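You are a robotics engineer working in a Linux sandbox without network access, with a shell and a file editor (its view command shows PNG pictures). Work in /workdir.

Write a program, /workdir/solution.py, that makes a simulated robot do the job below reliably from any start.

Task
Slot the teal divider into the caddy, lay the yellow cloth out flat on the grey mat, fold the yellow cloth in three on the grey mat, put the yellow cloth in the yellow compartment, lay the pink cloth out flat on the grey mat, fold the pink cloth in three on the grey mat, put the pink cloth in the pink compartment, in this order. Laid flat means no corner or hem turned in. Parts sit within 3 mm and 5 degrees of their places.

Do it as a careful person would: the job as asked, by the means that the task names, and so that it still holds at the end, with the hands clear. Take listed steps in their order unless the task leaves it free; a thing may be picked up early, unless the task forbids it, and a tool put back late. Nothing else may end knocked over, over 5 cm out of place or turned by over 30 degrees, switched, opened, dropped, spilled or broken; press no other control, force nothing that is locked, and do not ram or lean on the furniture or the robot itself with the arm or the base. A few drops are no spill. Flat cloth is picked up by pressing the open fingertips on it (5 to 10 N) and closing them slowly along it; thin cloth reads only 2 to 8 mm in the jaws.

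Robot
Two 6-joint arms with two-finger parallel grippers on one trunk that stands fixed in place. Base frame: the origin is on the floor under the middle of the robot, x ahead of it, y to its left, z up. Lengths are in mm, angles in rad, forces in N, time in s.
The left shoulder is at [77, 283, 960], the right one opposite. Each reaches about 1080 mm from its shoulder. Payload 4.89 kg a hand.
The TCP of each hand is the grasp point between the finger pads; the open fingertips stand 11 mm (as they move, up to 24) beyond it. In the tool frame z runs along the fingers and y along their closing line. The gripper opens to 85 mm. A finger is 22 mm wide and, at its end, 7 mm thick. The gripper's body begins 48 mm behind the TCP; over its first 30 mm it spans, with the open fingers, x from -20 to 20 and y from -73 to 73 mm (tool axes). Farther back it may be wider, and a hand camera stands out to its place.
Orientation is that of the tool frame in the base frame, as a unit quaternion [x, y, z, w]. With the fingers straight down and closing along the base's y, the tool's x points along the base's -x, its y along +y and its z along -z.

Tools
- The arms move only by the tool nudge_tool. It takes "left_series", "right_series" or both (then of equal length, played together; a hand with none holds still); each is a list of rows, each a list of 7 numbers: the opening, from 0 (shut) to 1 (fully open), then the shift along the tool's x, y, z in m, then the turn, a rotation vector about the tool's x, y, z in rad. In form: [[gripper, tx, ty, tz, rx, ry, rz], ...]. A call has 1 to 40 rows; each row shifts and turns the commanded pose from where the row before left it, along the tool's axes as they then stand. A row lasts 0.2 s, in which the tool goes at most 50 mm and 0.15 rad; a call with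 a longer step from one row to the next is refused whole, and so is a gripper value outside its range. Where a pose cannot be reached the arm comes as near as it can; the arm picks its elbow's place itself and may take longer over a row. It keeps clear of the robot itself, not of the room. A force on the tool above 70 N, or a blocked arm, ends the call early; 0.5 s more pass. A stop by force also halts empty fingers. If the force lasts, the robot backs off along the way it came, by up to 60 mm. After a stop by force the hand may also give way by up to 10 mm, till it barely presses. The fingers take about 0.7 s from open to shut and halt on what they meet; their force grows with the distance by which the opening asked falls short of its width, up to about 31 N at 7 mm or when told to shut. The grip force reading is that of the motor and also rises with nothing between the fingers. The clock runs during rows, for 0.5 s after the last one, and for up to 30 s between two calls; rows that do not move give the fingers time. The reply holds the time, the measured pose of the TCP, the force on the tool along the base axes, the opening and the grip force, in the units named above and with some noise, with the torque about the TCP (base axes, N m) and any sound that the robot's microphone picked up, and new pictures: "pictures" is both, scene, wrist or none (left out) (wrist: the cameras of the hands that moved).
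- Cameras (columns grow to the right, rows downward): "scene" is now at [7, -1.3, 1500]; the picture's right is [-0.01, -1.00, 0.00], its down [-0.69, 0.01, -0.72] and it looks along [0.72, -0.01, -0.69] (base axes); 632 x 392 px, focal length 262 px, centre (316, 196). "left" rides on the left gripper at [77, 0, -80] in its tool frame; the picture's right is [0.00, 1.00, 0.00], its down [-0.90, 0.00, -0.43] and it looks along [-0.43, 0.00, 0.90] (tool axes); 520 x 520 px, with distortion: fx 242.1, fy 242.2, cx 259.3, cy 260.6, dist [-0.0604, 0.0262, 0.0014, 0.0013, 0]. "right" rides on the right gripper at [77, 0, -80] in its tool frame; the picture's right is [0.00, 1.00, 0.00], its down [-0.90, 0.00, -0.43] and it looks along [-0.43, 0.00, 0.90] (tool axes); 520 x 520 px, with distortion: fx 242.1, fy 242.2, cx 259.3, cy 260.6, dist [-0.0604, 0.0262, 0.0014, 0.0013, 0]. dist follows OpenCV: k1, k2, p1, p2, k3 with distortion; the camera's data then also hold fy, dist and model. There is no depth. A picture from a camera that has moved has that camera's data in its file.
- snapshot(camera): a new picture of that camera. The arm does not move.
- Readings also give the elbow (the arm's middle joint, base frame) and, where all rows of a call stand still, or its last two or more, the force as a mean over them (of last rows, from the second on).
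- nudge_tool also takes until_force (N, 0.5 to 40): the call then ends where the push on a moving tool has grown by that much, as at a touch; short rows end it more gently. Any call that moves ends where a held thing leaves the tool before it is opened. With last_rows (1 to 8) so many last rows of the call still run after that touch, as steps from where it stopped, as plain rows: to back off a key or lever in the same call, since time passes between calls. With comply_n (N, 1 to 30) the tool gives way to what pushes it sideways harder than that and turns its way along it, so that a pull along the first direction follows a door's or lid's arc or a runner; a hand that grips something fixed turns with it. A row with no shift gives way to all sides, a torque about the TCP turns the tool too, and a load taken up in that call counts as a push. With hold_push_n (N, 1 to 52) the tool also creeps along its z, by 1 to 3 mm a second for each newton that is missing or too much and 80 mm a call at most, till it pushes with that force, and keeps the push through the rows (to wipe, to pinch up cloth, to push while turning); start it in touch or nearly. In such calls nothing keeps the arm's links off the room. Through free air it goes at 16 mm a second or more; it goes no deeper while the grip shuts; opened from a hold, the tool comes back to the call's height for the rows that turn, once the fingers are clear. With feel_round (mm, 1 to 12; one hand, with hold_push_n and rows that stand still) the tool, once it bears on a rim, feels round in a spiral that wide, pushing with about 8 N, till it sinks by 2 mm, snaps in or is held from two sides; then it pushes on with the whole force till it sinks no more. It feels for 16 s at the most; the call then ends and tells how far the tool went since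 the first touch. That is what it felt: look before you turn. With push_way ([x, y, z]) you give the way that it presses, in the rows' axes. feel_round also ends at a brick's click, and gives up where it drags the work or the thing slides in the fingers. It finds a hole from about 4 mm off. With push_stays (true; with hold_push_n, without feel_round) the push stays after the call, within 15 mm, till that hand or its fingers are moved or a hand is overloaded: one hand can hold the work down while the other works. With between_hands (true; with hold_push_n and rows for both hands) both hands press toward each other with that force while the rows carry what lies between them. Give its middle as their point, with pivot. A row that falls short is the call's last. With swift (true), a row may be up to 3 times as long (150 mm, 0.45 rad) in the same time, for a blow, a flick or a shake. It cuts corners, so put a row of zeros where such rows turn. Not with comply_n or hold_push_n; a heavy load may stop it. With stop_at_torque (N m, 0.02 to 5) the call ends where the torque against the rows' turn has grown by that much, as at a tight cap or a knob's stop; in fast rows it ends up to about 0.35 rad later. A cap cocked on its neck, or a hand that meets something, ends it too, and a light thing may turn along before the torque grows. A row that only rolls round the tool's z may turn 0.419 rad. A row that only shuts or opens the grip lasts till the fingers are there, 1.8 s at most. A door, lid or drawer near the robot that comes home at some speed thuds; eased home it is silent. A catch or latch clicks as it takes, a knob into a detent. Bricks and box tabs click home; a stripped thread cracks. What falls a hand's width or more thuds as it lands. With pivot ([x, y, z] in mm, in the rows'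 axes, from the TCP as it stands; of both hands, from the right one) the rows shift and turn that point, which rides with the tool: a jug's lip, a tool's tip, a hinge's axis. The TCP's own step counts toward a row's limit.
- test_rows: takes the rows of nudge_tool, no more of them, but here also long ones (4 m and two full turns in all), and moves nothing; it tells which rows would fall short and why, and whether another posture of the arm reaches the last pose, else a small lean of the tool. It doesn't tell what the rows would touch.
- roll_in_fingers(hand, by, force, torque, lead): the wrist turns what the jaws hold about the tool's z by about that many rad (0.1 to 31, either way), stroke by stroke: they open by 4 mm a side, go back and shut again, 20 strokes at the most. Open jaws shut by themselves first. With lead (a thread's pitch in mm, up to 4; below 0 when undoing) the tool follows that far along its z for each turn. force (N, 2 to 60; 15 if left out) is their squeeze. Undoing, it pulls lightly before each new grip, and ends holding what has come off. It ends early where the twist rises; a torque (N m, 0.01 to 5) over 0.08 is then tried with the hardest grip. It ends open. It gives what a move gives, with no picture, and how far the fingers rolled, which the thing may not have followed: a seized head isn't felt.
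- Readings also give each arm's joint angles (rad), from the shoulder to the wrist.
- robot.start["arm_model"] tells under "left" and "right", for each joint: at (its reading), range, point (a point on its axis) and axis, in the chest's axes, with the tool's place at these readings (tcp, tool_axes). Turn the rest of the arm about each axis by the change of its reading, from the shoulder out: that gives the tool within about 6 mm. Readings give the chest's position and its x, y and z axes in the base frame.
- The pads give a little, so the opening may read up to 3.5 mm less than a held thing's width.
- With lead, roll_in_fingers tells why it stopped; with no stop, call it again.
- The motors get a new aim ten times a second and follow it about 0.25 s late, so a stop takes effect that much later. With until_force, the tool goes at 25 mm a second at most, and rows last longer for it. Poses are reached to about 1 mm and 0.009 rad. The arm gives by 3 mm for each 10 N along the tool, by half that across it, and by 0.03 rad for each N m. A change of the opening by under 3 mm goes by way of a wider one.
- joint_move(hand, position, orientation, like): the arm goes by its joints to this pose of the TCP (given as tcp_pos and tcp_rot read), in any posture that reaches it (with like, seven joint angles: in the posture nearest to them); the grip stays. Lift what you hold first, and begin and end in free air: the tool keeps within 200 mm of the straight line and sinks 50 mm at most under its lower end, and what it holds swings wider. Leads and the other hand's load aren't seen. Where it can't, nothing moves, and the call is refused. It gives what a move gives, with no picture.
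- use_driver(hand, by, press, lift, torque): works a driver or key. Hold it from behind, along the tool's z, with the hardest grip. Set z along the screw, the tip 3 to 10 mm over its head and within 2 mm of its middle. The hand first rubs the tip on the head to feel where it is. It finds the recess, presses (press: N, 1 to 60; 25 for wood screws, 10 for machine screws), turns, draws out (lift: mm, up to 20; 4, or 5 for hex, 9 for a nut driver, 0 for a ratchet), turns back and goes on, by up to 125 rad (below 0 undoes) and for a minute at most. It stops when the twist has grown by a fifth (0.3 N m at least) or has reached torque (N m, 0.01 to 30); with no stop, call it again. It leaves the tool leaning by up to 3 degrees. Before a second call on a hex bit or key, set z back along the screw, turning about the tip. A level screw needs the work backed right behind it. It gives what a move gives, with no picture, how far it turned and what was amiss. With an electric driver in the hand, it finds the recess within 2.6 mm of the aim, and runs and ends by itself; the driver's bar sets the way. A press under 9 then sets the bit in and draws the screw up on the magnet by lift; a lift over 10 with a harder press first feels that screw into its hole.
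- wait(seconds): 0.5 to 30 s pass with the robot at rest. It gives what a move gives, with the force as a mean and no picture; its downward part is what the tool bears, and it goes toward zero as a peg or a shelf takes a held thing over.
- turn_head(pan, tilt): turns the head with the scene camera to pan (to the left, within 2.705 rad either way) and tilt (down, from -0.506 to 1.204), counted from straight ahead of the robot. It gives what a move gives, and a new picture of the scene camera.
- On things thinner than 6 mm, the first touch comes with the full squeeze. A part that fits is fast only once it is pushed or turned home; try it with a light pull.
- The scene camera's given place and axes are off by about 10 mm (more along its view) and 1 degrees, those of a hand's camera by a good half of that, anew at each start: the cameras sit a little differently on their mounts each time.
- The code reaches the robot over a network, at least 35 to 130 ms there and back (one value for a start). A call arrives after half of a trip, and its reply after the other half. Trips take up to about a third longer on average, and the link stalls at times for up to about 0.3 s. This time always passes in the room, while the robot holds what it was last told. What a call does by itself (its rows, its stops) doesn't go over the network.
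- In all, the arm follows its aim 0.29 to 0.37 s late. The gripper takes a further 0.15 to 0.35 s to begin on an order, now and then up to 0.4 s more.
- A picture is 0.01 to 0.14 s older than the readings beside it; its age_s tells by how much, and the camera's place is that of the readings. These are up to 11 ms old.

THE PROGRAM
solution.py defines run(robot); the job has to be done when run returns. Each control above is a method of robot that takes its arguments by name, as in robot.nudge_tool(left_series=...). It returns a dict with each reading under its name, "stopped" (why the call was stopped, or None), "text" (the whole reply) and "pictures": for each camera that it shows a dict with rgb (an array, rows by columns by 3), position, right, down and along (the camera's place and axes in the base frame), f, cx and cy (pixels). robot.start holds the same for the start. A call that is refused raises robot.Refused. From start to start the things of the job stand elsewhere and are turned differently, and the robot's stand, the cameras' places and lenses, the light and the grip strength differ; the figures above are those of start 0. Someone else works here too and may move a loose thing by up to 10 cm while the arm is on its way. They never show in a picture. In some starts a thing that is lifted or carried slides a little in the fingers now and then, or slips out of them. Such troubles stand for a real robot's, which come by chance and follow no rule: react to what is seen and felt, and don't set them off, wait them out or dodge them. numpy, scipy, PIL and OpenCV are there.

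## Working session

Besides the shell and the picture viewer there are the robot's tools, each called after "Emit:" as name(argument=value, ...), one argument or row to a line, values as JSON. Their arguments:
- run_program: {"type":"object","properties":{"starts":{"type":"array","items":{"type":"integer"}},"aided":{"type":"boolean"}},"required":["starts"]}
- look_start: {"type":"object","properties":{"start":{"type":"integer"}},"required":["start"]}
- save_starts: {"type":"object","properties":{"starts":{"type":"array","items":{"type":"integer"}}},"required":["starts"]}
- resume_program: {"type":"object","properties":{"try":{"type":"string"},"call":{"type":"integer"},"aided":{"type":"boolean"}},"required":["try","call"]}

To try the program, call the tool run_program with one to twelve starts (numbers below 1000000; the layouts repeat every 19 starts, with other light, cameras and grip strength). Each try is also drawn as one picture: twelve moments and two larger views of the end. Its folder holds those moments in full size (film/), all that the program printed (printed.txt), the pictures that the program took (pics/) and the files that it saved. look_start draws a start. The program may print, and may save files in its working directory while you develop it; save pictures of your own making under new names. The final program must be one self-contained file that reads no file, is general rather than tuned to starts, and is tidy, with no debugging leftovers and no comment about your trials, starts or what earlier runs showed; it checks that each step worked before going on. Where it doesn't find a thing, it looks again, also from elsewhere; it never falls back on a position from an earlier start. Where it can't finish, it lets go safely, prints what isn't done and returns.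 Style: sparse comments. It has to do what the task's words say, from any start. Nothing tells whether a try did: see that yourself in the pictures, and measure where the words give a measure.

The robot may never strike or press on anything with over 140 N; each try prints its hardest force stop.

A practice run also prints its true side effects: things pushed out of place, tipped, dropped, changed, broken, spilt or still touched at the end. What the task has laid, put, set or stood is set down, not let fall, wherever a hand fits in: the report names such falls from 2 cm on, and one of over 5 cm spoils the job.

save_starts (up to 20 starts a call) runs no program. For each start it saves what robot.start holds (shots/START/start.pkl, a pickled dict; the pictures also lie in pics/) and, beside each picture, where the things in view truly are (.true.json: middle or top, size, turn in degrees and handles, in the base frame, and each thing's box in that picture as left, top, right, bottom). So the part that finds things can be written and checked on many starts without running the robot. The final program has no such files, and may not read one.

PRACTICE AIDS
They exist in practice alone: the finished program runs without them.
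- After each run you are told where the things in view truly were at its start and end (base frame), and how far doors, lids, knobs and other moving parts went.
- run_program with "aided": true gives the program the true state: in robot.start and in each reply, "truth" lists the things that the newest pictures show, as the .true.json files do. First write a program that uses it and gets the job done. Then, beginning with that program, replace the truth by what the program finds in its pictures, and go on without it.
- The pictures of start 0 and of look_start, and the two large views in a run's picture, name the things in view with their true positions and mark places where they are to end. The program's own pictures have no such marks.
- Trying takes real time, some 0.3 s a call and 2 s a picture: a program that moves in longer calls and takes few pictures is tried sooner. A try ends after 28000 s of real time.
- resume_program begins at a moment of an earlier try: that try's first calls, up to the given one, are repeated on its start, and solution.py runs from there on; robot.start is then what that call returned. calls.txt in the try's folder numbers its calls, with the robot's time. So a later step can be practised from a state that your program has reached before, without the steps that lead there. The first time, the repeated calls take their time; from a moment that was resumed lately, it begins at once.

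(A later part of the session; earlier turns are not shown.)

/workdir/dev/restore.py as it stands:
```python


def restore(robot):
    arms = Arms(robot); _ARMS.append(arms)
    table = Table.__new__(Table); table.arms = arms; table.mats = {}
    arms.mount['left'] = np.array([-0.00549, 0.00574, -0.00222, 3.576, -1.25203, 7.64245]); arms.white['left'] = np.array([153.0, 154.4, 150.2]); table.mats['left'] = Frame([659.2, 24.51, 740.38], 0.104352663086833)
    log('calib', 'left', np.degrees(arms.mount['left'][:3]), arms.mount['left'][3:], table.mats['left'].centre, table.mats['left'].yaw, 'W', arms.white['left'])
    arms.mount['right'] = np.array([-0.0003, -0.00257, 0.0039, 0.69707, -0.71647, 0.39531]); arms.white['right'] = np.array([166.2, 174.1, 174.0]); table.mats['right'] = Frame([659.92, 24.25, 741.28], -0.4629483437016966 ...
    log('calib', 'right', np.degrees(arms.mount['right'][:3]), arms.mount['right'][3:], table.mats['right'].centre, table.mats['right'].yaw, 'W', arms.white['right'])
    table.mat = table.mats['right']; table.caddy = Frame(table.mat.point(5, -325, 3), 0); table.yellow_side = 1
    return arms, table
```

```bash
cd /workdir && cat dev/p4_cloth.py
```

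```text
# ---------------------------------------------------------------- the cloths

class Pincher:
    """Pinches, carries, lays down and draws cloth with one hand or both."""
    HELD = 0.8  # least opening that counts as cloth in the jaws
    PRESS = 9.0

    def __init__(self, arms):
        self.arms = arms

    def pose(self, h, point, yaw, gap, lean=(0, 0, 0)):
        """Keeps the closing line level; to reach far, the hand leans about that line and turns a little."""
        options = []
        for turn in (0, -15, 15, -30, 30, -45, 45):
            way = heading(yaw + turn)
            pose = self.arms.tips_at(h, point, yaw + turn, gap, lean, way * np.sign(way @ self.arms.outward(h, point)))
            options.append((np.linalg.norm(pose.lean) + 0.35 * abs(turn), pose))
        return min(options, key=lambda o: o[0])[1]

    def hover(self, poses):
        arms = self.arms
        arms.rise(poses, min(p.pos[2] for p in poses.values()) + 70)
        arms.travel(**{h: [p.moved(110 * UP), p.moved(55 * UP)] for h, p in poses.items()})
        arms.settle(*poses)

    def press(self, hands, force, rows=10):
        self.arms.go(**{h: [self.arms.aim[h]] * rows for h in hands}, hold_push_n=force)

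    def touch(self, poses, force, rows=10, highest=14):
        """Sets the fingertips down; False if one of them met something above the cloth."""
        arms = self.arms
        arms.go(**{h: p.moved(4 * UP) for h, p in poses.items()}, step=12, until_force=4)
        self.press(poses, force, rows)
        heights = [arms.measured(h).tip[2] - p.tip[2] for h, p in poses.items()]
        log('  touch', np.array(heights), [(arms.force(h).round(1), arms.now[h + '_ft_torque']) for h in poses])
        return max(heights) < highest

    def slide_finger(self, h, way, gaps):
        """Way points that move only the finger on the side `way`, while the other one stands still."""
        pose = self.arms.aim[h]
        line = pose.rot.apply([0, 1, 0])
        line = line * np.sign(line @ way)
        return [p.moved(line * (p.gap - pose.gap) / 2) for p in gripping(pose, gaps)]

    def gather(self, ways):
        """Shuts the pressing jaws from the side `ways`."""
        paths = {h: self.slide_finger(h, way, [*np.arange(self.arms.aim[h].gap - 4, 0, -4), 0, 0, 0]) for h, way in ways.items()}
        self.arms.go(**paths, hold_push_n=self.PRESS)

    def regather(self, ways):
        """Lets go and gathers anew a little aside."""
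        arms = self.arms
        eased = {h: arms.aim[h].but(gap=20) for h in ways}
        anew = {h: eased[h].but(gap=32).moved(3 * UP + 8 * way - 10 * SIDE[h] * left_of(way)) for h, way in ways.items()}
        arms.go(**{h: gripping(p, [20] * 3) + [p.moved(30 * UP)] for h, p in eased.items()}, step=10)
        arms.go(**{h: [p.moved(25 * UP)] * 3 for h, p in anew.items()})
        self.touch(anew, self.PRESS)
        self.gather(ways)

    def rock(self, ways):
        """Eases the jaws and tips them before they shut again, which lets the layers settle."""
        arms, paths = self.arms, {}
        for h, way in ways.items():
            pose, gap = arms.aim[h], arms.width(h) + 6
            tipped = arms.tips_at(h, pose.tip + 2 * UP, pose.yaw, 0, pose.lean + 25 * way)
            paths[h] = gripping(pose, [gap] * 3) + gripping(tipped, [gap] + [0] * 5) + [pose]
        arms.go(**paths)

    def squeeze(self, ways):
        self.arms.go(**{h: gripping(self.arms.aim[h], [0] * 6) for h in ways})

    def pinch(self, poses, ways, thickest=np.inf, highest=14):
        """Takes up the cloth under the fingertips; a hand that misses tries further in."""
        arms, todo = self.arms, dict(poses)
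        for _ in range(3):
            if not self.touch(todo, self.PRESS, highest=highest):
                break
            self.gather({h: ways[h] for h in todo})
            log('  shut', [(h, arms.width(h)) for h in todo])
            for remedy in (self.squeeze, self.regather, self.squeeze, self.rock, self.rock):
                wads = {h: ways[h] for h in todo if arms.width(h) > thickest}  # jaws kept apart don't hold every layer
                if wads:
                    remedy(wads)
                    log('NOTE', remedy.__name__, [arms.width(h) for h in wads])
            arms.go(**{h: arms.aim[h].moved(10 * UP) for h in todo}, step=10)
            log('  pinched', [(h, arms.width(h)) for h in todo])
            todo = {h: p.moved(-5 * ways[h]) for h, p in todo.items() if arms.width(h) < self.HELD + 0.5}
            if not todo:
                for h in poses:
                    arms.holding[h] = self.HELD
                return True
            arms.go(**{h: [p.moved(16 * UP)] * 3 for h, p in todo.items()})
        self.let_go(poses, 40)
        return False

    def let_go(self, hands, gap):
        arms = self.arms
        for h in hands:
            arms.holding[h] = None
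        arms.go(**{h: [arms.aim[h].but(gap=gap)] * 3 for h in hands})
        arms.go(**{h: arms.aim[h].moved(70 * UP) for h in hands}, step=25)

    def smooth_out(self, ways, gap, shifts):
        """Presses the pinches down, opens them toward `ways` and draws the cloth on by `shifts`."""
        arms = self.arms
        for h in ways:
            arms.holding[h] = None
        self.press(ways, 5, 6)
        arms.go(**{h: self.slide_finger(h, way, [*np.arange(5, gap, 5), gap, gap]) for h, way in ways.items()}, hold_push_n=5)
        if max(np.linalg.norm(s) for s in shifts.values()) > 1:
            arms.go(**{h: arms.aim[h].moved(s) for h, s in shifts.items()}, step=6, hold_push_n=3)
        arms.go(**{h: arms.aim[h].moved(70 * UP) for h in ways}, step=25)

    def draw(self, points, shifts, yaw):
        """Pins the cloth with shut fingertips and draws it along."""
        arms = self.arms
        poses = {h: arms.tips_at(h, p, yaw - 90 * SIDE[h]) for h, p in points.items()}
        self.hover(poses)
        if self.touch(poses, 3, 8):
            arms.go(**{h: arms.aim[h].moved(s) for h, s in shifts.items()}, step=8, hold_push_n=3)
        arms.go(**{h: arms.aim[h].moved(70 * UP) for h in points}, step=25)


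class Cloth:
    GAP, WIDE = 30.0, 46.0  # openings for a pinch at an edge and in the bulk
    HEM = 12.0  # of cloth left outside a pinch at an edge
    HEAP = 20.0  # greatest height of bunched cloth under the fingertips

    def __init__(self, table, name):
        self.table, self.arms, self.name = table, table.arms, name
        self.fingers = Pincher(self.arms)
        self.mat = table.mat
        self.place = None
        self.failed_lays = self.lifts = 0

    def on_mat(self, point, margin=0.0):
        return bool((abs(self.mat.local(point)) < MAT_SIDE / 2 - margin).all())

    def off_caddy(self, points):
        return (abs(self.table.caddy.local(points)) - CADDY / 2).max(-1)

    def find(self):
        table = self.table
        sheet = table.search(lambda view: find_sheet(view, self.name, self.mat.centre, np.array([420, 520]),
                                                     self.mat.z + 10, table.caddy, 2.5), ((0, 0), (0, 250), (150, 100)))
        if sheet is None and not (self.lifts and self.take_out()):
            raise Failed(f'the {self.name} cloth was not found')
        self.place = sheet.middle if sheet else self.mat.centre

    def look(self):
        """The cloth as the nearer hand's camera sees it from above."""
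        arms, mat = self.arms, self.mat
        for attempt in range(6):
            if self.place is None:
                self.find()
            h = 'left' if self.place[1] > mat.centre[1] + 90 else 'right'
            z = mat.z + (1 if self.on_mat(self.place) else 8)
            aside = Pose(at(self.place, mat.z + 220) + [-60, -330 * SIDE[h], 0], arms.aim[OTHER[h]].yaw)
            arms.rise(HANDS, mat.z + 100)
            arms.travel(**{h: camera_on(at(self.place, z), 0, 370, 5), OTHER[h]: aside})
            sheet = find_sheet(arms.look(h), self.name, self.place, 260, z, self.table.caddy)
            if sheet is None:
                self.place = None
                continue
            centred = np.linalg.norm(at(sheet.middle - self.place, 0)) < 55 + 15 * attempt
            self.place = sheet.middle
            if centred:
                show(self, sheet)
                return sheet
        raise Failed(f'the {self.name} cloth could not be seen')

    def unmoved(self, sheet, h):
        """Whether the outline under this hand still lies where it was seen."""
        plan = Plan(self.arms.look(h), self.arms.aim[h].tip, 60, sheet.plan.z, 2.0)
        differs = coloured(plan.rgb, self.name) != (sheet.covers(plan.grid) > 0.5)
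        log('  unmoved', differs[tones(plan.rgb)[2] > 0.25].mean())
        return differs[tones(plan.rgb)[2] > 0.25].mean() < 0.3

    def is_flat(self, sheet, slack):
        """Slack, from 0 to 1, allows for the creases that much handling leaves."""
        return (np.sqrt(sheet.area) > (0.975 - 0.012 * slack) * CLOTH and sheet.sides().min() > (0.96 - 0.01 * slack) * CLOTH
                and all(sheet.corner_angle(*c) < 116 + 9 * slack and self.on_mat(sheet.corner(*c), 4) for c in CORNERS)
                and (slack == 1 or sheet.is_even(1 + 0.2 * slack)))

    def take(self, sheet, poses, ways, **options):
        """Pinches at these poses; notes the line between the hands and how they are turned against it."""
        arms = self.arms
        self.fingers.hover(poses)
        if not self.unmoved(sheet, 'right') or not self.fingers.pinch(poses, ways, **options):
            return False
        a, b = (arms.aim[h].tip for h in HANDS)
        self.line, self.span = Frame(at((a + b) / 2, self.mat.z), wrap(bearing(a - b) - 90)), np.linalg.norm(at(a - b, 0))
        return True

    def splay(self, h, frame):
        """The lean that keeps the nearer wrist back where one hand works behind the other."""
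        inward = -SIDE[h] * frame.v
        return 40 * max(inward[0] - 0.3, 0) * inward

    def held_at(self, frame, u, z, lean=0.0, apart=0.0):
        """The hands' poses with the held line across a frame; the fingers lean along its u, or the wrists apart."""
        return {h: self.arms.tips_at(h, frame.point(u, SIDE[h] * self.span / 2, z), frame.yaw + self.turn[h], 0,
                                     (lean + apart * (-25 if h == 'left' else 12)) * frame.u + (1 - apart) * self.splay(h, frame))
                for h in HANDS}

    def follow(self, path, **options):
        return self.arms.go(**{h: [poses[h] for poses in path] for h in HANDS}, **options)

    def carry(self, frame, end, path, **options):
        """Moves the held line through (advance, height, lean of the fingers ahead) points toward this end of a frame."""
        return self.follow([self.held_at(frame, end * u, z, end * lean) for u, z, lean in path], **options)

    def edge_poses(self, sheet, end):
        """Pinches across the edge at its two corners, with both fingertips on the cloth and clear of a tub's walls."""
        corners = {h: sheet.corner(end, SIDE[h]) for h in HANDS}
        edge = Frame(corners['right'], wrap(bearing(corners['left'] - corners['right']) - 90))
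        walled = not self.on_mat(sheet.middle)
        poses = {}
        for h in HANDS:
            for more in range(0, 40, 2):
                point = corners[h] - end * (self.HEM + 4 * walled + self.GAP / 2) * edge.u - SIDE[h] * (15 + more) * edge.v
                pose = self.fingers.pose(h, at(point, self.mat.z + 2 + 2 * walled), edge.yaw - 90 * SIDE[h], self.GAP,
                                         (not walled) * self.splay(h, edge))
                pads = [point + pose.rot.apply([x, y * (self.GAP / 2 + 3), 0]) for x in (-7, 7) for y in (-1, 1)]
                room = sheet.size[1] / 2 - abs(sheet.frame.local(point)[1])
                needed = 23 + 0.55 * np.linalg.norm(pose.lean) + 0.25 * abs(wrap(pose.yaw - sheet.frame.yaw + 90, 180))
                if sheet.covers(pads).min() > 0.5 and room >= walled * needed:
                    break
            poses[h] = pose
            log('  take', h, corners[h], more, pose.yaw, pose.lean)
        return poses, edge

    def best_edge(self, sheet, shun):
        """The edge within reach that is most like a hem with its two corners, as (sheet turned to it, end)."""
        turns = range(-135, 136, 15) if self.on_mat(sheet.middle) else [0]
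        options = []
        for turned in (sheet.turned(sheet.frame.yaw + turn) for turn in turns):
            for end in (-1, 1):
                a, b = (turned.corner(end, SIDE[h]) for h in HANDS)
                yaw = wrap(bearing(a - b) - 90)
                askew = abs(yaw - bearing(a + b))  # of the edge to the robot, as the arms must not cross
                lean = max(np.linalg.norm(self.arms.tips_at(h, corner, 0).lean) for h, corner in zip(HANDS, (a, b)))
                merit = (np.mean([turned.squareness(end, side) for side in (-1, 1)]) - abs(turned.edge_length(end) - CLOTH) / 200
                         - abs(yaw - turned.frame.yaw) / 300 - askew / 2000 - 0.3 * (end * heading(yaw) @ shun > 0.7))
                options.append((merit - (lean > 55) - (askew > 92), turned, end))
        return max(options, key=lambda o: o[0])[1:]

    def string_out(self, h, pose, way):
        """Picks the cloth up with one hand and draws it out on the mat; False if the pinch fails."""
        self.arms.park(OTHER[h])
        self.fingers.hover({h: pose})
        if not self.fingers.pinch({h: pose}, {h: way}, highest=self.HEAP):
            return False
        log('NOTE string')
        self.failed_lays = 0
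        self.put_back()
        return True

    def fetch(self, sheet):
        """Takes the cloth by its bulk, away from the caddy, and draws it out on the mat."""
        room = np.minimum(ndimage.distance_transform_edt(sheet.mask) * sheet.plan.res, self.off_caddy(sheet.plan.grid) / 2)
        point = sheet.plan.grid.reshape(-1, 3)[room.argmax()]
        h, caddy = 'left' if self.mat.local(point)[1] > 0 else 'right', self.table.caddy
        log('NOTE fetch', self.mat.local(point))
        self.string_out(h, self.fingers.pose(h, at(point, self.mat.z + 4), caddy.yaw - 90 * SIDE[h], self.WIDE), caddy.u)

    def lay(self, sheet, end):
        """Lifts the cloth by an edge, pulls that taut and draws the cloth out over the mat."""
        arms, mat = self.arms, self.mat
        poses, edge = self.edge_poses(sheet, end)
        self.failed_lays += 1
        if min(self.off_caddy(p.tip) for p in poses.values()) < 25 or self.failed_lays % 4 == 0:
            self.fetch(sheet)
            return False
        if arms.crowded(poses) or self.failed_lays % 4 == 3:
            h = min(HANDS, key=lambda h: np.linalg.norm(poses[h].lean))
            self.string_out(h, poses[h], end * edge.u)
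            return False
        if not self.take(sheet, poses, {h: end * edge.u for h in HANDS}):
            return False
        self.turn = {h: poses[h].yaw - edge.yaw for h in HANDS}
        hang = CLOTH - self.HEM - self.GAP
        self.carry(self.line, end, [(-10, 50, 0), (-90, hang + 45, 0)], step=35)
< truncated lines 286-333 >
...ame.v + k * frame.u for k in (-20, 20)]).min() > 0.5:
                    break
                point = point - 2 * SIDE[h] * frame.v
            poses[h] = fingers.pose(h, at(point, self.mat.z + 2), frame.yaw - 90 * SIDE[h], gap)
            goals[h] = frame.point(frame.local(far)[0] - gap / 2, frame.local(point)[1] + SIDE[h])
        if not self.take(sheet, poses, {h: -frame.u for h in HANDS}):
            return False
        starts = {h: at(arms.aim[h].tip, frame.z) for h in HANDS}
        self.follow([{h: arms.tips_at(h, starts[h] + share * (goals[h] - starts[h]) + z * UP, poses[h].yaw, 0,
                                      -36 * lean * frame.u, frame.u) for h in HANDS}
                     for share, z, lean in ((0.06, 24, 0), (0.25, 52, 0), (0.5, 62, 0.2), (0.78, 46, 0.6), (1, 12, 1))], step=12)
        log('  folded', [arms.aim[h].lean for h in HANDS])
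        arms.holding = {h: None for h in HANDS}
        self.follow([{h: arms.aim[h].but(gap=g).moved(UP * g / 3) for h in HANDS} for g in (10, 20, 20, 20)])
        self.follow([{h: arms.tips_at(h, arms.aim[h].tip + z * UP + u * frame.u, poses[h].yaw, 20, arms.aim[h].lean, frame.u) for h in HANDS}
                     for u, z in ((26, 5), (34, 60))], step=10)
        self.place = frame.point(80, 0)
        return True

    def is_folded(self, sheet):
        width = sheet.area / sheet.size[1]
        return (0.28 * CLOTH < width < 0.41 * CLOTH and sheet.size[0] < 0.45 * CLOTH and 0.93 * CLOTH < sheet.size[1] < 1.12 * CLOTH
                and all(self.on_mat(sheet.corner(*c)) for c in CORNERS))

    def compartment(self):
        """The compartment's floor, with u across it."""
        table = self.table
        side = table.yellow_side * (1 if self.name == 'yellow' else -1)
        return Frame(table.caddy.point(0, 65 * side), table.caddy.yaw + 90)

    def take_strip(self, sheet):
        """Pushes the lower crease and the upper hem together into the jaws, near both ends of the folded cloth."""
        frame, poses = sheet.frame, {}
        outline = frame.local(sheet.outline)
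        gap, clear = (37, 41, 34)[self.lifts % 3], 3
        self.lifts += 1
        for h in HANDS:
            v = SIDE[h] * 110
            u = outline[abs(outline[:, 1] - v) < 11, 0].min()
            poses[h] = self.arms.tips_at(h, at(frame.point(u - clear + gap / 2, v), self.mat.z + 3), frame.yaw - 90, gap, 7 * frame.u)
        self.turn = {h: -90 for h in HANDS}
        self.drop = sheet.area / sheet.size[1] + clear - gap
        return self.take(sheet, poses, {h: -frame.u for h in HANDS}, thickest=6.5)

    def hanging_length(self):
        """How far the cloth hangs down between the hands, as the head's camera sees it."""
        a, b = (self.arms.aim[h].tip for h in HANDS)
        view = self.arms.look('scene')
        seen = coloured(view.sample(np.linspace(a, b, 40)[None, 4:-4] - np.arange(-40, 280, 4)[:, None, None] * UP), self.name)
        curtain(view, a, b)
        return 4 * (seen.mean(1) > 0.2).sum()

    def compartment_below(self, goal):
        """Whether the right camera sees the floor's far outer corner where it is expected."""
        view = self.arms.look('right')
        shares = [[coloured(view.sample(np.linspace(goal.point(*a), goal.point(*b), 20)[None]), self.name).mean()
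                   for a, b in (((-60 + d, 0), (-60 + d, -120)), ((-45, -147 + d), (-10, -147 + d)))] for d in (12, -12)]
        log('  below', shares)
        return min(shares[0]) > 0.7 and max(shares[1]) < 0.3

    def turning(self, goal, z):
        """The way from above the mat to above the compartment; the left hand leans aside to make room."""
        return [self.held_at(self.line.toward(goal, k / 5), 42, z, 0, min(k / 3, 1)) for k in range(6)]

    def held_in(self, goal, u, z):
        """Poses within the compartment; where the left hand has to lean far, it stays back and above the divider."""
        for back in range(0, 80, 2):
            left = self.held_at(goal, u + back, z, 0, 1)['left']
            lean = np.linalg.norm(left.lean)
            if lean < 55:
                break
        cos, sin, _ = heading(lean)
        least = max(9 + 1.4 * max(lean - 27, 0), BOARD[2] + (19 - (62 - u - back) * cos) / sin)
        left = left.moved(UP * max(goal.z + least - left.tip[2], 0))
        right = self.held_at(goal, u, z, 0, 1)['right']
        slack = np.linalg.norm(left.tip - right.tip) - self.span + min(back / 3, 3)
        return {'left': left, 'right': right.moved(slack * goal.v)}

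    def lay_into(self, goal):
        """Sets the lower edge on the floor and lays the cloth ahead; at long reach, it lands near and is drawn on."""
        arms = self.arms
        stretched = np.linalg.norm(self.held_at(goal, -10, 9, 0, 1)['left'].lean) > 48
        landing = Frame(goal.point(0, 12 * stretched), goal.yaw)
        path = [self.held_in(landing, u, z) for u, z in ((47, self.drop + 33), (19, 44), (38 - self.drop, 9))]
        self.follow(path[:1], step=15)
        self.follow(path[1:], step=8, until_force=4)
        log('  lowered', arms.aim['left'].lean,
            [goal.local(arms.measured(h).tip).round().tolist() + [round(arms.measured(h).tip[2] - goal.z)] for h in HANDS])
        if stretched:
            self.release('left', goal)
            arms.go(right=self.held_at(goal, 33 - self.drop, 11, 0, 1)['right'], step=8, until_force=4)
            self.release('right', goal)
        else:
            self.release('right', goal)
            arms.go(left=arms.tips_at('left', arms.aim['left'].tip, arms.aim['left'].yaw), until_force=5)
            self.release('left', goal)

    def release(self, h, goal):
        """Opens the leading finger and leaves upward past the pinched cloth, so that this falls ahead."""
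        arms = self.arms
        arms.holding[h], gap = None, arms.width(h) + 11.5
        arms.go(**{h: self.fingers.slide_finger(h, -goal.u, [gap - 7, gap, gap, gap])})
        pose = arms.aim[h]
        arms.go(**{h: [arms.tips_at(h, pose.tip - 12 * goal.u + z * UP, pose.yaw, gap, pose.lean) for z in (30, 90)]}, step=12)
        away = {'left': arms.in_reach(h, arms.aim[h].moved(150 * goal.u + 40 * UP)),
                'right': arms.tips_at(h, goal.point(-130, -110, 200), pose.yaw, gap)}
        arms.go(**{h: away[h]}, step=30)

    def store(self, sheet):
        """Carries the folded cloth hanging from its long side and lays it down across the compartment."""
        arms, goal = self.arms, self.compartment()
        if not self.take_strip(sheet):
            return False
        self.span += 2
        self.carry(self.line, 1, [(6, 26, 0), (36, 60, 0), (42, 190, 0)], step=15)
        length = self.hanging_length()
        log('  hanging', length, self.drop)
        if length > CLOTH / 2:
            self.put_back()
            return False
        way = self.turning(goal, 140)
        arrived = self.follow(way, step=25) or (not arms.now['stopped'] and self.follow(way[-1:], step=12))
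        log('  carried', arrived, [arms.width(h) for h in HANDS], arms.aim['left'].lean)
        if not arrived or not self.compartment_below(goal):
            self.follow(way[::-1], step=25)
            self.put_back(CLOTH / 3)
            return False
        self.lay_into(goal)
        return True

    def pull_free(self, h, snag):
        """Takes the cloth anew next to where it is caught, and slides that spot off the mat's near edge."""
        arms, mat = self.arms, self.mat
        away = unit(mat.point(MAT_SIDE / 2 + 20, 0) - snag)
        length = np.clip(np.linalg.norm(arms.aim[h].tip - snag) - 20, 0, max(150 - mat.local(snag)[0], 40))
        arms.go(**{h: arms.tips_at(h, snag + length * away + 15 * UP, arms.aim[h].yaw)}, step=20)
        self.fingers.let_go([h], 40)
        pose = self.fingers.pose(h, snag + 35 * away + 2 * UP, mat.yaw - 90 * SIDE[h], self.WIDE)
        self.fingers.hover({h: pose})
        if not self.fingers.pinch({h: pose}, {h: mat.u}, highest=self.HEAP):
            raise Slipped
        arms.go(**{h: arms.tips_at(h, mat.point(-MAT_SIDE / 2 - 90, 0.7 * mat.local(snag)[1], 10), pose.yaw)}, step=8, until_force=40)
        log('  pulled', arms.force(h), arms.width(h))

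    def lift_clear(self, h):
        """Lifts the cloth with one hand; if it resists, the pull points to where it is caught."""
        arms, mat = self.arms, self.mat
        for _ in range(5):
            u, v = mat.local(arms.aim[h].tip)
            if arms.go(**{h: arms.tips_at(h, mat.point(max(u, -100), v, 380), arms.aim[h].yaw)}, step=20, until_force=5):
                return
            arms.go(**{h: [arms.aim[h]] * 3})
            tip, pull = arms.measured(h).tip, arms.force(h)
            snag = tip + pull * (mat.z - tip[2]) / min(pull[2], -0.8)
            log('NOTE resists', mat.local(tip), tip[2] - mat.z, pull, mat.local(snag))
            if pull[2] < -0.8 and self.on_mat(snag, -15):
                self.pull_free(h, snag)

    def put_back(self, length=CLOTH):
        """Draws whatever hangs from the hands out over the mat and lets go."""
        arms, mat = self.arms, self.mat
        hands = [h for h in HANDS if arms.holding[h] is not None]
        self.place = None
        try:
            arms.park(*set(HANDS) - set(hands))
            if len(hands) == 2:
                self.carry(mat, -1, [(-length / 2 - 10, max(length, 130), 0), (length / 2 - 10, 10, 0)], step=25)
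            elif hands:
                h, = hands
                self.lift_clear(h)
                arms.go(**{h: [arms.tips_at(h, mat.point(u, 0, z), arms.aim[h].yaw) for u, z in ((150, 380), (150, 310), (-130, 10))]}, step=25)
        except Slipped:
            return self.put_back()
        if hands:
            self.fingers.smooth_out({h: -mat.u for h in hands}, 40, {h: 0 * UP for h in hands})
            self.place = mat.centre

    def recover(self):
        """After a slip, the other hand sets its corner down again, or else lays out what it has lifted."""
        arms, mat = self.arms, self.mat
        low = [h for h in HANDS if arms.holding[h] is not None and arms.aim[h].tip[2] < mat.z + 75
               and mat.local(arms.aim[h].tip)[1] > -MAT_SIDE / 2]
        if low:
            log('NOTE set down')
            arms.holding = {h: None for h in HANDS}
            arms.go(**{h: arms.aim[h].moved((mat.z + 12 - arms.aim[h].tip[2]) * UP) for h in low}, step=10, until_force=3)
            self.fingers.let_go(low, 24)
        else:
            self.put_back()

    def view_caddy(self, must_find=True):
        """A picture of the caddy from above, which also updates where it stands."""
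        arms, table = self.arms, self.table
        for _ in range(3):
            arms.rise(HANDS, self.mat.z + 110)
            arms.travel(left=Pose(self.mat.point(-60, 150, 250), arms.aim['left'].yaw))
            arms.travel(right=camera_at(table.caddy.point(-25, 0, 300), table.caddy.yaw, 12))
            view = arms.look('right')
            found = rough_caddy(view, self.mat.centre)
            if found is not None:
                fit = fit_caddy(view, *found)
                log('  caddy', table.caddy.local(found[0].centre), fit and table.caddy.local(fit.centre))
                shift = np.linalg.norm(found[0].centre - table.caddy.centre)
                table.caddy = fit or found[0]
                if shift < 25:
                    return view
            elif must_find:
                table.find_caddy()
            else:
                return view
        raise Failed('the caddy could not be seen')

    def floor_shades(self, view):
        """The log brightness all over the compartment's floor."""
        goal = self.compartment()
        u, v = np.meshgrid(np.arange(-52, 53, 2.0), np.arange(-140, 141, 2.0))
        rgb = view.sample(goal.point(0, 0, 5) + u[..., None] * goal.u + v[..., None] * goal.v)
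        return cv2.blur(np.log(rgb.mean(-1) + 0.02), (3, 3))

    def is_stored(self, empty):
        """Whether the cloth lies wholly in its compartment; one that hangs over a wall is taken out again."""
        view = self.view_caddy(must_find=False)
        goal = self.compartment()
        change = np.ptp(np.percentile(self.floor_shades(view) - empty, (5, 95)))
        plan = Plan(view, goal.centre, 230, goal.z + Divider.RIM, 2.0)
        outside = blobs(coloured(plan.rgb, self.name) & (abs(goal.local(plan.grid)) > [66, 155]).any(-1), 50, 2)
        picture(Plan(view, goal.centre, 260, goal.z + 5), 'caddy')
        log('STORED', change, [4 * int(b.sum()) for b in outside], [(Frame(goal.centre, goal.yaw - 90).local(t['corners']).round().astype(int).tolist(), t['top_z'] - 743) for t in self.arms.truth if t['name'] == self.name + ' cloth'])
        self.place = None
        if change > 0.16 and outside:
            self.take_out()
        return change > 0.16 and not outside

    def take_out(self):
        goal = self.compartment()
        return any(self.string_out('right', self.fingers.pose('right', goal.point(0, v, 3), goal.yaw, self.GAP), goal.v)
                   for v in (-90, 0, 90))

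    def put_away(self):
        folded = False
        for _ in range(30):
            try:
                empty = self.floor_shades(self.view_caddy()) if folded else None
                sheet = self.look()
                if not (folded and self.is_folded(sheet)):
                    folded = self.fold(self.spread(sheet))
                elif self.store(sheet) and self.is_stored(empty):
                    return
            except Slipped:
                self.recover()
        raise Failed(f'the {self.name} cloth could not be folded and put away')


# ---------------------------------------------------------------- the job

def clear_hands(arms, table):
    """Sets down on the mat whatever is still held, and parks the hands."""
    held = [h for h in HANDS if arms.holding[h] is not None]
    if held:
        arms.holding.update({h: -np.inf for h in held})
        arms.rise(held, table.mat.z + 160)
        arms.park(*set(HANDS) - set(held))
        arms.travel(**{h: Pose(table.mat.point(0, 100 * SIDE[h], 160), 0, -40 * SIDE[h] * table.mat.v) for h in held})
        arms.set_down({h: arms.aim[h].moved(-140 * UP) for h in held})
    arms.park(*HANDS)


def run(robot):
    arms, table = Arms(robot), None
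    _ARMS.append(arms)
    steps = {'slot the divider into the caddy': lambda: Divider(table).slot_in(),
             'lay out, fold and store the yellow cloth': lambda: Cloth(table, 'yellow').put_away(),
             'lay out, fold and store the pink cloth': lambda: Cloth(table, 'pink').put_away()}
    try:
        table = Table(arms)
        for step in list(steps):
            steps[step]()
            del steps[step]
    except Exception as reason:  # whatever the cause, the hands have to let go and clear
        log('FAILED', repr(reason))
        print(f'Stopped: {reason}. Not done: {"; ".join(steps)}.')
    clear_hands(arms, table)
```

View /workdir/v/seq.png

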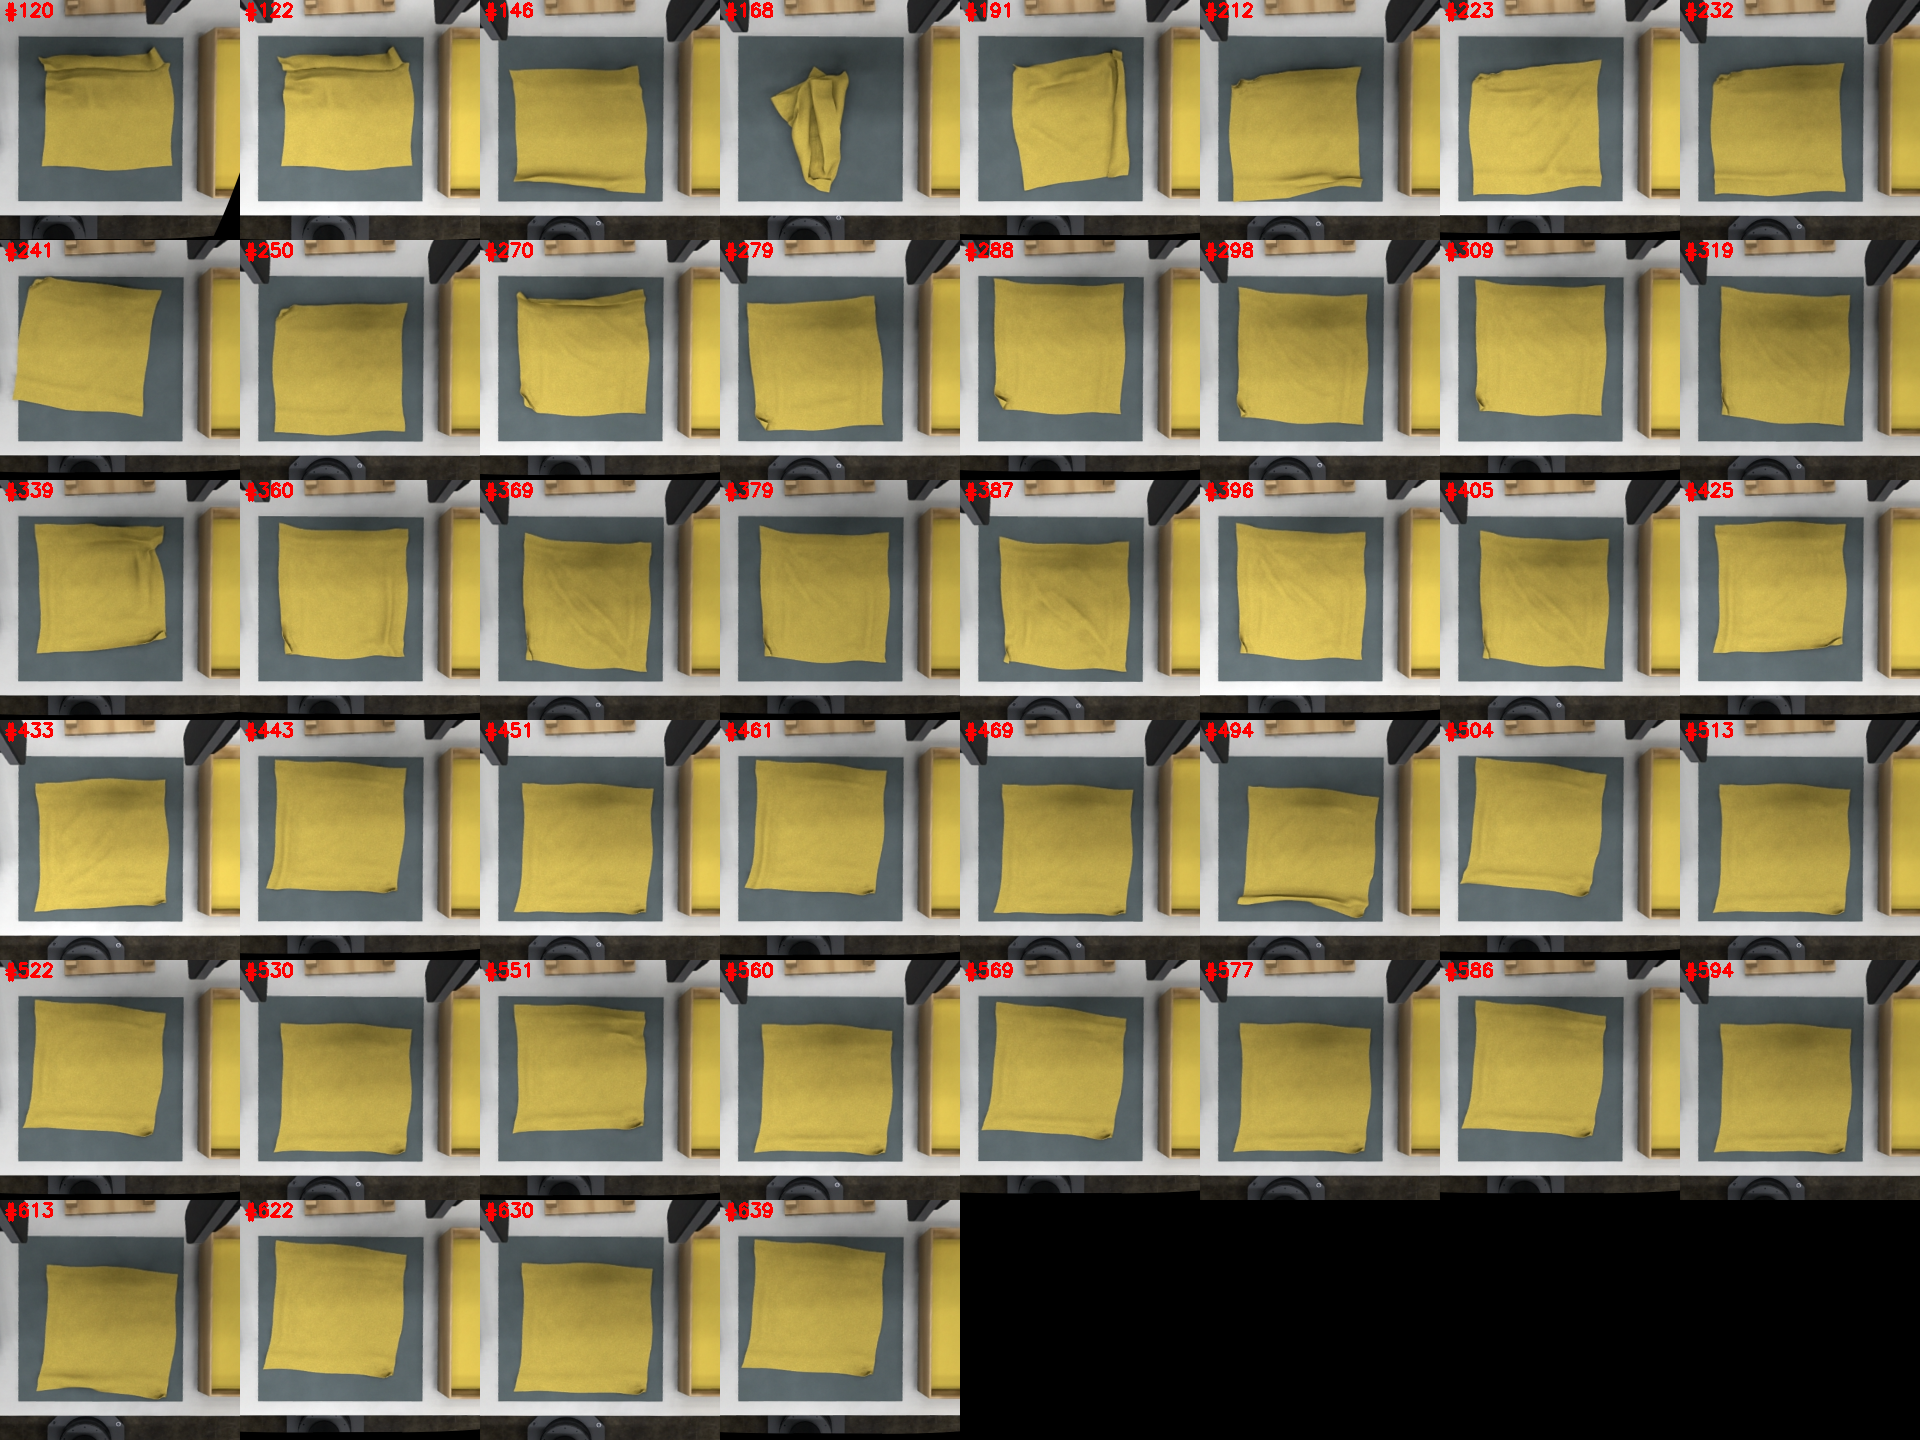

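```bash
cd /workdir && sed -n 283,336p dev/p4_cloth.py && awk '/^class Sheet/,0' dev/p1_vision.py && cat dev/seq.py
```

```text
        self.turn = {h: poses[h].yaw - edge.yaw for h in HANDS}
        hang = CLOTH - self.HEM - self.GAP
        self.carry(self.line, end, [(-10, 50, 0), (-90, hang + 45, 0)], step=35)
        shares = np.linspace(0, 1, 2 + int(abs(self.line.yaw - mat.yaw) / 15))[1:]
        self.follow([self.held_at(self.line.toward(mat, t), -end * (90 + 60 * t), hang + 45) for t in shares], step=40)
        self.span = CLOTH
        self.carry(mat, end, [(-150, hang + 45, 0)], step=4, until_force=3)
        self.span = np.linalg.norm(arms.aim['left'].tip - arms.aim['right'].tip) - 4
        log('  span', self.span, edge.yaw, end)
        last = 150 - self.HEM - self.GAP
        self.carry(mat, end, [(-150, hang + 5, 0), (-105, hang - 35, 22), (0, hang / 2, 45), (last - 30, 36, 45), (last - 5, 24, 45)], step=30)
        self.carry(mat, end, [(last - 9, 9, 32), (last - 13, 6, 0)], step=8)
        self.fingers.smooth_out({h: end * mat.u for h in HANDS}, 40, {h: 13 * end * mat.u + 3 * SIDE[h] * mat.v for h in HANDS})
        self.place, self.failed_lays = mat.point(20 * end, 0), 0
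        return True

    def draw_edge(self, sheet, end):
        """Draws the two corners at this end apart and along the mat, which pulls the wrinkles out."""
        frame, mat = sheet.frame, self.mat
        points = {h: at(sheet.corner(end, SIDE[h]) - 13 * end * frame.u - 15 * SIDE[h] * frame.v, mat.z + 2) for h in HANDS}
        goals = {h: mat.point(147 if end > 0 else -134, SIDE[h] * (max(sheet.edge_length(end), CLOTH) / 2 - 14), 2) for h in HANDS}
        self.fingers.draw(points, {h: goals[h] - points[h] for h in HANDS}, frame.yaw)
        self.place = mat.point(25 * end, 0)

    def spread(self, sheet):
        """Lays the cloth out anew while it has folds, and draws it to and fro while it has only wrinkles."""
        end, strokes, shun = 0, 0, np.zeros(3)
        for tries in range(40):
            if end <= 0 and self.is_flat(sheet, min(tries / 12, 1)):
                return sheet
            on_mat = self.on_mat(sheet.middle, 80)
            nearly = on_mat and np.sqrt(sheet.area) > 0.925 * CLOTH and sheet.sides().min() > 0.86 * CLOTH
            if end and nearly and strokes < 4 + (end > 0):
                end, strokes = -end, strokes + 1
                self.draw_edge(sheet, end)
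            else:
                turned, best = self.best_edge(sheet, shun)
                end, strokes = best * self.lay(turned, best), 0
                shun = on_mat * best * (self.mat if end else turned.frame).u
            sheet = self.look()
        raise Failed(f'the {self.name} cloth could not be laid flat')

    def fold(self, sheet):
        """Pinches the near crease and lays it on the far edge, so that three panels lie on each other."""
        arms, fingers, frame = self.arms, self.fingers, sheet.frame
        poses, goals, gap = {}, {}, 36
        for h in HANDS:
            near, far = (sheet.corner(end, SIDE[h]) for end in (-1, 1))
            point = near + (far - near) / 3 - 2 * frame.u - 17 * SIDE[h] * frame.v
            for _ in range(20):
                if sheet.covers([point + 14 * SIDE[h] * frame.v + k * frame.u for k in (-20, 20)]).min() > 0.5:
                    break
                point = point - 2 * SIDE[h] * frame.v
            poses[h] = fingers.pose(h, at(point, self.mat.z + 2), frame.yaw - 90 * SIDE[h], gap)
class Sheet:
    """A cloth's outline seen from above, in the frame of its bounding rectangle."""

    def __init__(self, plan, mask):
        self.plan, self.mask = plan, ndimage.binary_fill_holes(mask)
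        centre, long, short, yaw = plan.rectangle(self.mask)
        self.frame = Frame(centre, wrap(yaw, 90))
        self.size = np.array([long, short] if abs(yaw) < 45 else [short, long])
        self.area = self.mask.sum() * plan.res ** 2
        self.middle = plan.grid[self.mask].mean(0)
        contours, _ = cv2.findContours(self.mask.astype(np.uint8), cv2.RETR_EXTERNAL, cv2.CHAIN_APPROX_NONE)
        self.outline = plan.world(max(contours, key=len)[:, 0])

    def turned(self, yaw):
        """The same outline, with its ends and sides counted along another bearing."""
        sheet = copy.copy(self)
        sheet.frame = Frame(self.frame.centre, yaw)
        sheet.size = np.ptp(sheet.frame.local(self.outline), axis=0)
        return sheet

    def covers(self, pts):
        px = (np.asarray(pts)[..., :2] - self.plan.origin) / self.plan.res
        return ndimage.map_coordinates(self.mask.astype(np.float32), [px[..., 1], px[..., 0]], order=1)

    def corner(self, end, side):
        return self.outline[np.argmax(self.frame.local(self.outline) @ [end, side])]

    def squareness(self, end, side):
        """How well the outline at this corner matches a right angle: 1 for a true, flat corner."""
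        s, t = np.meshgrid(np.arange(-12, 45.0), np.arange(-12, 45.0))
        inside, best = (s > -1) & (t > -1), 0
        for turn in range(-24, 25, 4):
            u = heading(self.frame.yaw + turn)
            seen = self.covers(self.corner(end, side) - s[..., None] * end * u - t[..., None] * side * left_of(u))
            best = max(best, 1 - abs(seen - inside).sum() / inside.sum())
        return best

    def corner_angle(self, end, side):
        """The outline's angle close to the corner, in degrees; a turned-in corner is blunt."""
        ring = np.array([heading(deg) for deg in range(0, 360, 3)])
        return 360 * self.covers(self.corner(end, side) + 14 * ring).mean()

    def is_even(self, tolerance):
        """Whether the shading within the outline shows neither a ridge nor an arched corner."""
        inner = ndimage.binary_erosion(self.mask, iterations=4)
        weight = inner.astype(np.float32)
        shade = np.log(self.plan.rgb.max(-1) + 0.02) * weight
        fine, coarse = (cv2.GaussianBlur(shade, (0, 0), s)[inner] / cv2.GaussianBlur(weight, (0, 0), s)[inner] for s in (2.5, 8))
        relief = (fine - coarse) / tolerance
        corners = [np.linalg.norm(self.plan.grid[inner] - self.corner(*c), axis=1) < 35 for c in CORNERS]
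        return abs(relief).max() < 0.075 and all(relief[near].std() < 0.023 for near in corners)

    def sides(self):
        corners = np.array([self.corner(*c) for c in CORNERS])
        return np.linalg.norm(corners - np.roll(corners, 1, 0), axis=1)

    def edge_length(self, end):
        return np.linalg.norm(self.corner(end, 1) - self.corner(end, -1))


def find_sheet(view, name, near, half, z, caddy=None, res=1.0):
    """The largest patch of the cloth's colour near a place, leaving out the caddy."""
    plan = Plan(view, near, half, z, res)
    mask = coloured(cv2.blur(plan.rgb, (2, 2)) if res > 1 else plan.rgb, name)
    if caddy is not None:
        mask &= ~(abs(caddy.local(plan.grid)) < CADDY / 2).all(-1)
    for blob in blobs(closed(mask, 3), 60 ** 2 / res ** 2):
        sheet = Sheet(plan, blob)
        if sheet.size.max() < 1.5 * CLOTH:
            return sheet
    return None
# all overhead looks of one try as a contact sheet
import sys
src=open('/workdir/dev/verify.py').read(); exec(src[:src.index("if __name__")])
d=sys.argv[1]; s=int(d.split('start')[-1]); m=np.array([*MATS[s%19],742.]); caddy=Frame(m+[5,-325,3],0)
lo,hi=(int(sys.argv[2]),int(sys.argv[3])) if len(sys.argv)>3 else (0,9999)
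fs=sorted(glob.glob(d+'/pics/*_right.json'),key=lambda f:int(os.path.basename(f).split('_')[0]))
white=None; tiles=[]
for f in fs[1:]:
    pic=load(f); v=View(pic); n=int(os.path.basename(f).split('_')[0])
    if white is None: white=table_white(Plan(v,m,220,742,3.0).rgb)
    v=View(pic,white=white); h=v.pos[2]-742
    if 335<h<420 and n>60 and lo<=n<=hi:
        tiles.append(cv2.resize(top(v,m+[0,-40,0],743,'',240),(240,240),interpolation=cv2.INTER_AREA)); cv2.putText(tiles[-1],f'#{n}',(4,16),0,0.6,(0,0,255),2)
W=8
while len(tiles)%W: tiles.append(0*tiles[0])
cv2.imwrite('/workdir/v/seq.png',np.vstack([np.hstack(tiles[i:i+W]) for i in range(0,len(tiles),W)])); print(len(tiles))
```

```bash
cd /workdir && cat dev/verify.py && cat dev/e29.py && cat build.sh && sed -n 150,260p runs/049_start602696/calls.txt | cut -c1-170
```

```text
# stages of each try, from its saved pictures: the last flat look, the folded look and the caddy
import sys,glob,json,os,re
sys.path.insert(0,'/workdir')
exec(open('/workdir/solution.py').read())
from PIL import Image
MATS=[(760,-25),(660,-75),(760,-125),(710,25),(610,-75),(660,25),(660,-25),(710,-25),(610,-75),(710,-25),(660,25),(660,25),(710,75),(660,-25),(710,-75),(660,75),(610,-75),(760,25),(660,-75)]
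def load(f):
    d=json.load(open(f)); d['rgb']=np.array(Image.open(f[:-4]+'png').convert('RGB')); return d
def top(view,c,z,txt,half=190):
    p=Plan(view,c,half,z); im=np.ascontiguousarray(np.clip(p.rgb*215,0,255).astype(np.uint8).transpose(1,0,2)[::-1,::-1,::-1])
    for i,t in enumerate(txt.split('\n')): cv2.putText(im,t,(4,16+17*i),0,0.55,(0,0,0),2 if 0 else 1,cv2.LINE_AA)
    return im
def stages(d):
    s=int(d.split('start')[-1]); m=np.array([*MATS[s%19],742.]); caddy=Frame(m+[5,-325,3],0)
    fs=sorted(glob.glob(d+'/pics/*_right.json'),key=lambda f:int(os.path.basename(f).split('_')[0]))
    white=None; looks={'yellow':[],'pink':[]}; last=None
    for f in fs[1:]:
        pic=load(f); v=View(pic); n=int(os.path.basename(f).split('_')[0])
        if white is None: white=table_white(Plan(v,m,220,742,3.0).rgb)
        v=View(pic,white=white); h=v.pos[2]-742
        if 335<h<420 and v.pos[1]>m[1]-120 and n>60:
            for name in looks:
                sh=find_sheet(v,name,m,230,743,caddy)
                if sh is not None and np.linalg.norm(sh.middle-m)<130: looks[name].append((n,v,sh))
        if v.pos[1]<m[1]-250 and h>250: last=(n,v)
    return s,m,caddy,looks,last
if __name__=='__main__':
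    rows=[]
    ds=sorted(glob.glob(f'/workdir/runs/{sys.argv[1]}_start*'),key=lambda d:int(d.split('start')[-1]))
    if len(sys.argv)>2: ds=[d for d in ds if d.split('start')[-1] in sys.argv[2:]]
    for d in ds:
        s,m,caddy,looks,last=stages(d); row=[]; txt=f'{s}:'
        for name,L in looks.items():
            kinds=''.join('F' if sh.size[0]<125 and sh.size[1]>235 else 'o' if np.sqrt(sh.area)>248 else '.' for _,_,sh in L)
            k=len(kinds.rstrip('F'))-1; txt+=f' {name} {kinds}'
            for n,v,sh in (L[k],L[k+1]):
                row.append(top(v,m,743,f'{s} #{n} {sh.size.round().astype(int)}'))
            txt+=f' flat {np.sqrt(L[k][2].area):.0f} folded {L[k+1][2].area/L[k+1][2].size[1]:.0f} |'
        row.append(top(last[1],caddy.centre,750,f'{s} #{last[0]}')); rows.append(np.hstack(row)); print(txt)
    for i in range(0,len(rows),4): cv2.imwrite(f'/workdir/v/check{i//4}.png',np.vstack(rows[i:i+4]))


def run(robot):
    arms, table = restore(robot)
    cloth = Cloth(table, 'pink')
    look = Cloth.look

    def capped(self):
        if arms.now['time_s'] > robot.start['time_s'] + 600:
            raise Failed('time')
        return look(self)
    Cloth.look = capped
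    try:
        held = [h for h in HANDS if 0.8 < arms.width(h) < 10]
        for h in held:
            arms.holding[h] = 0.8
        if held:
            cloth.recover()
        cloth.put_away()
    except (Failed, Slipped) as e:
        log('FAILED', e)
    clear_hands(arms, table)
#!/bin/bash
cd /workdir; R=""; if [ -n "$2" ]; then python3 dev/resume.py $2; R=dev/restore.py; fi
L=""; grep -q "Lab(" dev/$1.py && L=dev/lab.py
cat dev/p1_vision.py dev/p2_motion.py dev/p3_divider.py dev/p4_cloth.py dev/dbg.py $R $L dev/$1.py > solution.py; python3 -m py_compile solution.py && wc -l solution.py; date
150 266.4 s nudge_tool
151 268.9 s nudge_tool
152 272.8 s nudge_tool
153 274.5 s nudge_tool
154 278.2 s nudge_tool
155 280.4 s nudge_tool
156 282.3 s nudge_tool
157 285.7 s nudge_tool
158 288.0 s nudge_tool
159 289.4 s nudge_tool
160 290.3 s nudge_tool
161 293.6 s nudge_tool
162 293.7 s snapshot
163 297.5 s nudge_tool
164 298.6 s nudge_tool
165 298.7 s snapshot
166 301.8 s nudge_tool
167 304.5 s nudge_tool
168 307.2 s nudge_tool
169 308.3 s nudge_tool
170 311.0 s nudge_tool
171 314.7 s nudge_tool
172 316.2 s nudge_tool
173 319.9 s nudge_tool
174 322.0 s nudge_tool
175 323.9 s nudge_tool
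176 326.5 s nudge_tool
177 327.8 s nudge_tool
178 329.2 s nudge_tool
179 330.1 s nudge_tool
180 333.2 s nudge_tool
181 333.3 s snapshot
182 336.9 s nudge_tool
183 338.0 s nudge_tool
184 339.1 s nudge_tool
185 341.9 s nudge_tool
186 344.2 s nudge_tool
187 347.4 s nudge_tool
188 348.7 s nudge_tool
189 349.6 s nudge_tool
190 352.9 s nudge_tool
191 353.0 s snapshot
192 356.6 s nudge_tool
193 357.8 s nudge_tool
194 360.5 s nudge_tool
195 362.9 s nudge_tool
196 364.2 s nudge_tool
197 365.5 s nudge_tool
198 368.7 s nudge_tool
199 368.8 s snapshot
200 372.4 s nudge_tool
201 373.5 s nudge_tool
202 376.6 s nudge_tool
203 379.0 s nudge_tool
204 381.7 s nudge_tool
205 383.2 s nudge_tool
206 386.4 s nudge_tool
207 386.5 s snapshot
208 389.9 s nudge_tool
209 391.1 s nudge_tool
210 393.9 s nudge_tool
211 396.3 s nudge_tool
212 399.0 s nudge_tool
213 400.3 s nudge_tool
214 403.3 s nudge_tool
215 403.4 s snapshot
216 407.3 s nudge_tool
217 408.4 s nudge_tool
218 408.5 s snapshot
219 411.6 s nudge_tool
220 414.3 s nudge_tool
221 417.0 s nudge_tool
222 418.0 s nudge_tool
223 420.5 s nudge_tool
224 424.2 s nudge_tool
225 425.6 s nudge_tool
226 429.3 s nudge_tool
227 431.3 s nudge_tool
228 433.2 s nudge_tool
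229 435.8 s nudge_tool
230 437.1 s nudge_tool
231 438.4 s nudge_tool
232 439.4 s nudge_tool
233 442.5 s nudge_tool
234 442.6 s snapshot
235 446.2 s nudge_tool
236 447.4 s nudge_tool
237 450.1 s nudge_tool
238 452.4 s nudge_tool
239 454.8 s nudge_tool
240 456.1 s nudge_tool
241 459.3 s nudge_tool
242 459.4 s snapshot
243 463.0 s nudge_tool
244 464.1 s nudge_tool
245 467.0 s nudge_tool
246 469.3 s nudge_tool
247 471.4 s nudge_tool
248 472.8 s nudge_tool
249 475.9 s nudge_tool
250 476.0 s snapshot
251 479.6 s nudge_tool
252 480.7 s nudge_tool
253 483.6 s nudge_tool
254 486.0 s nudge_tool
255 488.1 s nudge_tool
256 489.4 s nudge_tool
257 490.4 s nudge_tool
258 493.6 s nudge_tool
259 494.5 s nudge_tool
260 494.6 s snapshot
```

```bash
cd /workdir && ls runs/049_start602696/pics | grep png | tr '\n' ' '
```

```text
000_left.png 000_right.png 000_scene.png 002_scene.png 003_scene.png 005_left.png 008_left.png 010_left.png 013_left.png 017_right.png 019_right.png 022_right.png 024_right.png 025_scene.png 026_scene.png 028_scene.png 029_scene.png 031_right.png 033_right.png 036_scene.png 037_scene.png 039_right.png 042_right.png 048_right.png 052_right.png 054_right.png 056_right.png 058_right.png 061_right.png 063_right.png 069_left.png 072_left.png 075_left.png 079_left.png 084_left.png 087_left.png 091_scene.png 092_scene.png 094_left.png 099_right.png 118_left.png 120_right.png 122_right.png 127_right.png 146_right.png 149_right.png 168_right.png 173_right.png 191_right.png 194_right.png 212_right.png 223_right.png 232_right.png 241_right.png 250_right.png 253_right.png 270_right.png 279_right.png 288_right.png 298_right.png 309_right.png 319_right.png 322_right.png 339_right.png 342_right.png 360_right.png 369_right.png 379_right.png 387_right.png 396_right.png 405_right.png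 408_right.png 425_right.png 433_right.png 443_right.png 451_right.png 461_right.png 469_right.png 472_right.png 494_right.png 504_right.png 513_right.png 522_right.png 530_right.png 534_right.png 551_right.png 560_right.png 569_right.png 577_right.png 586_right.png 594_right.png 597_right.png 613_right.png 622_right.png 630_right.png 639_right.png 
```

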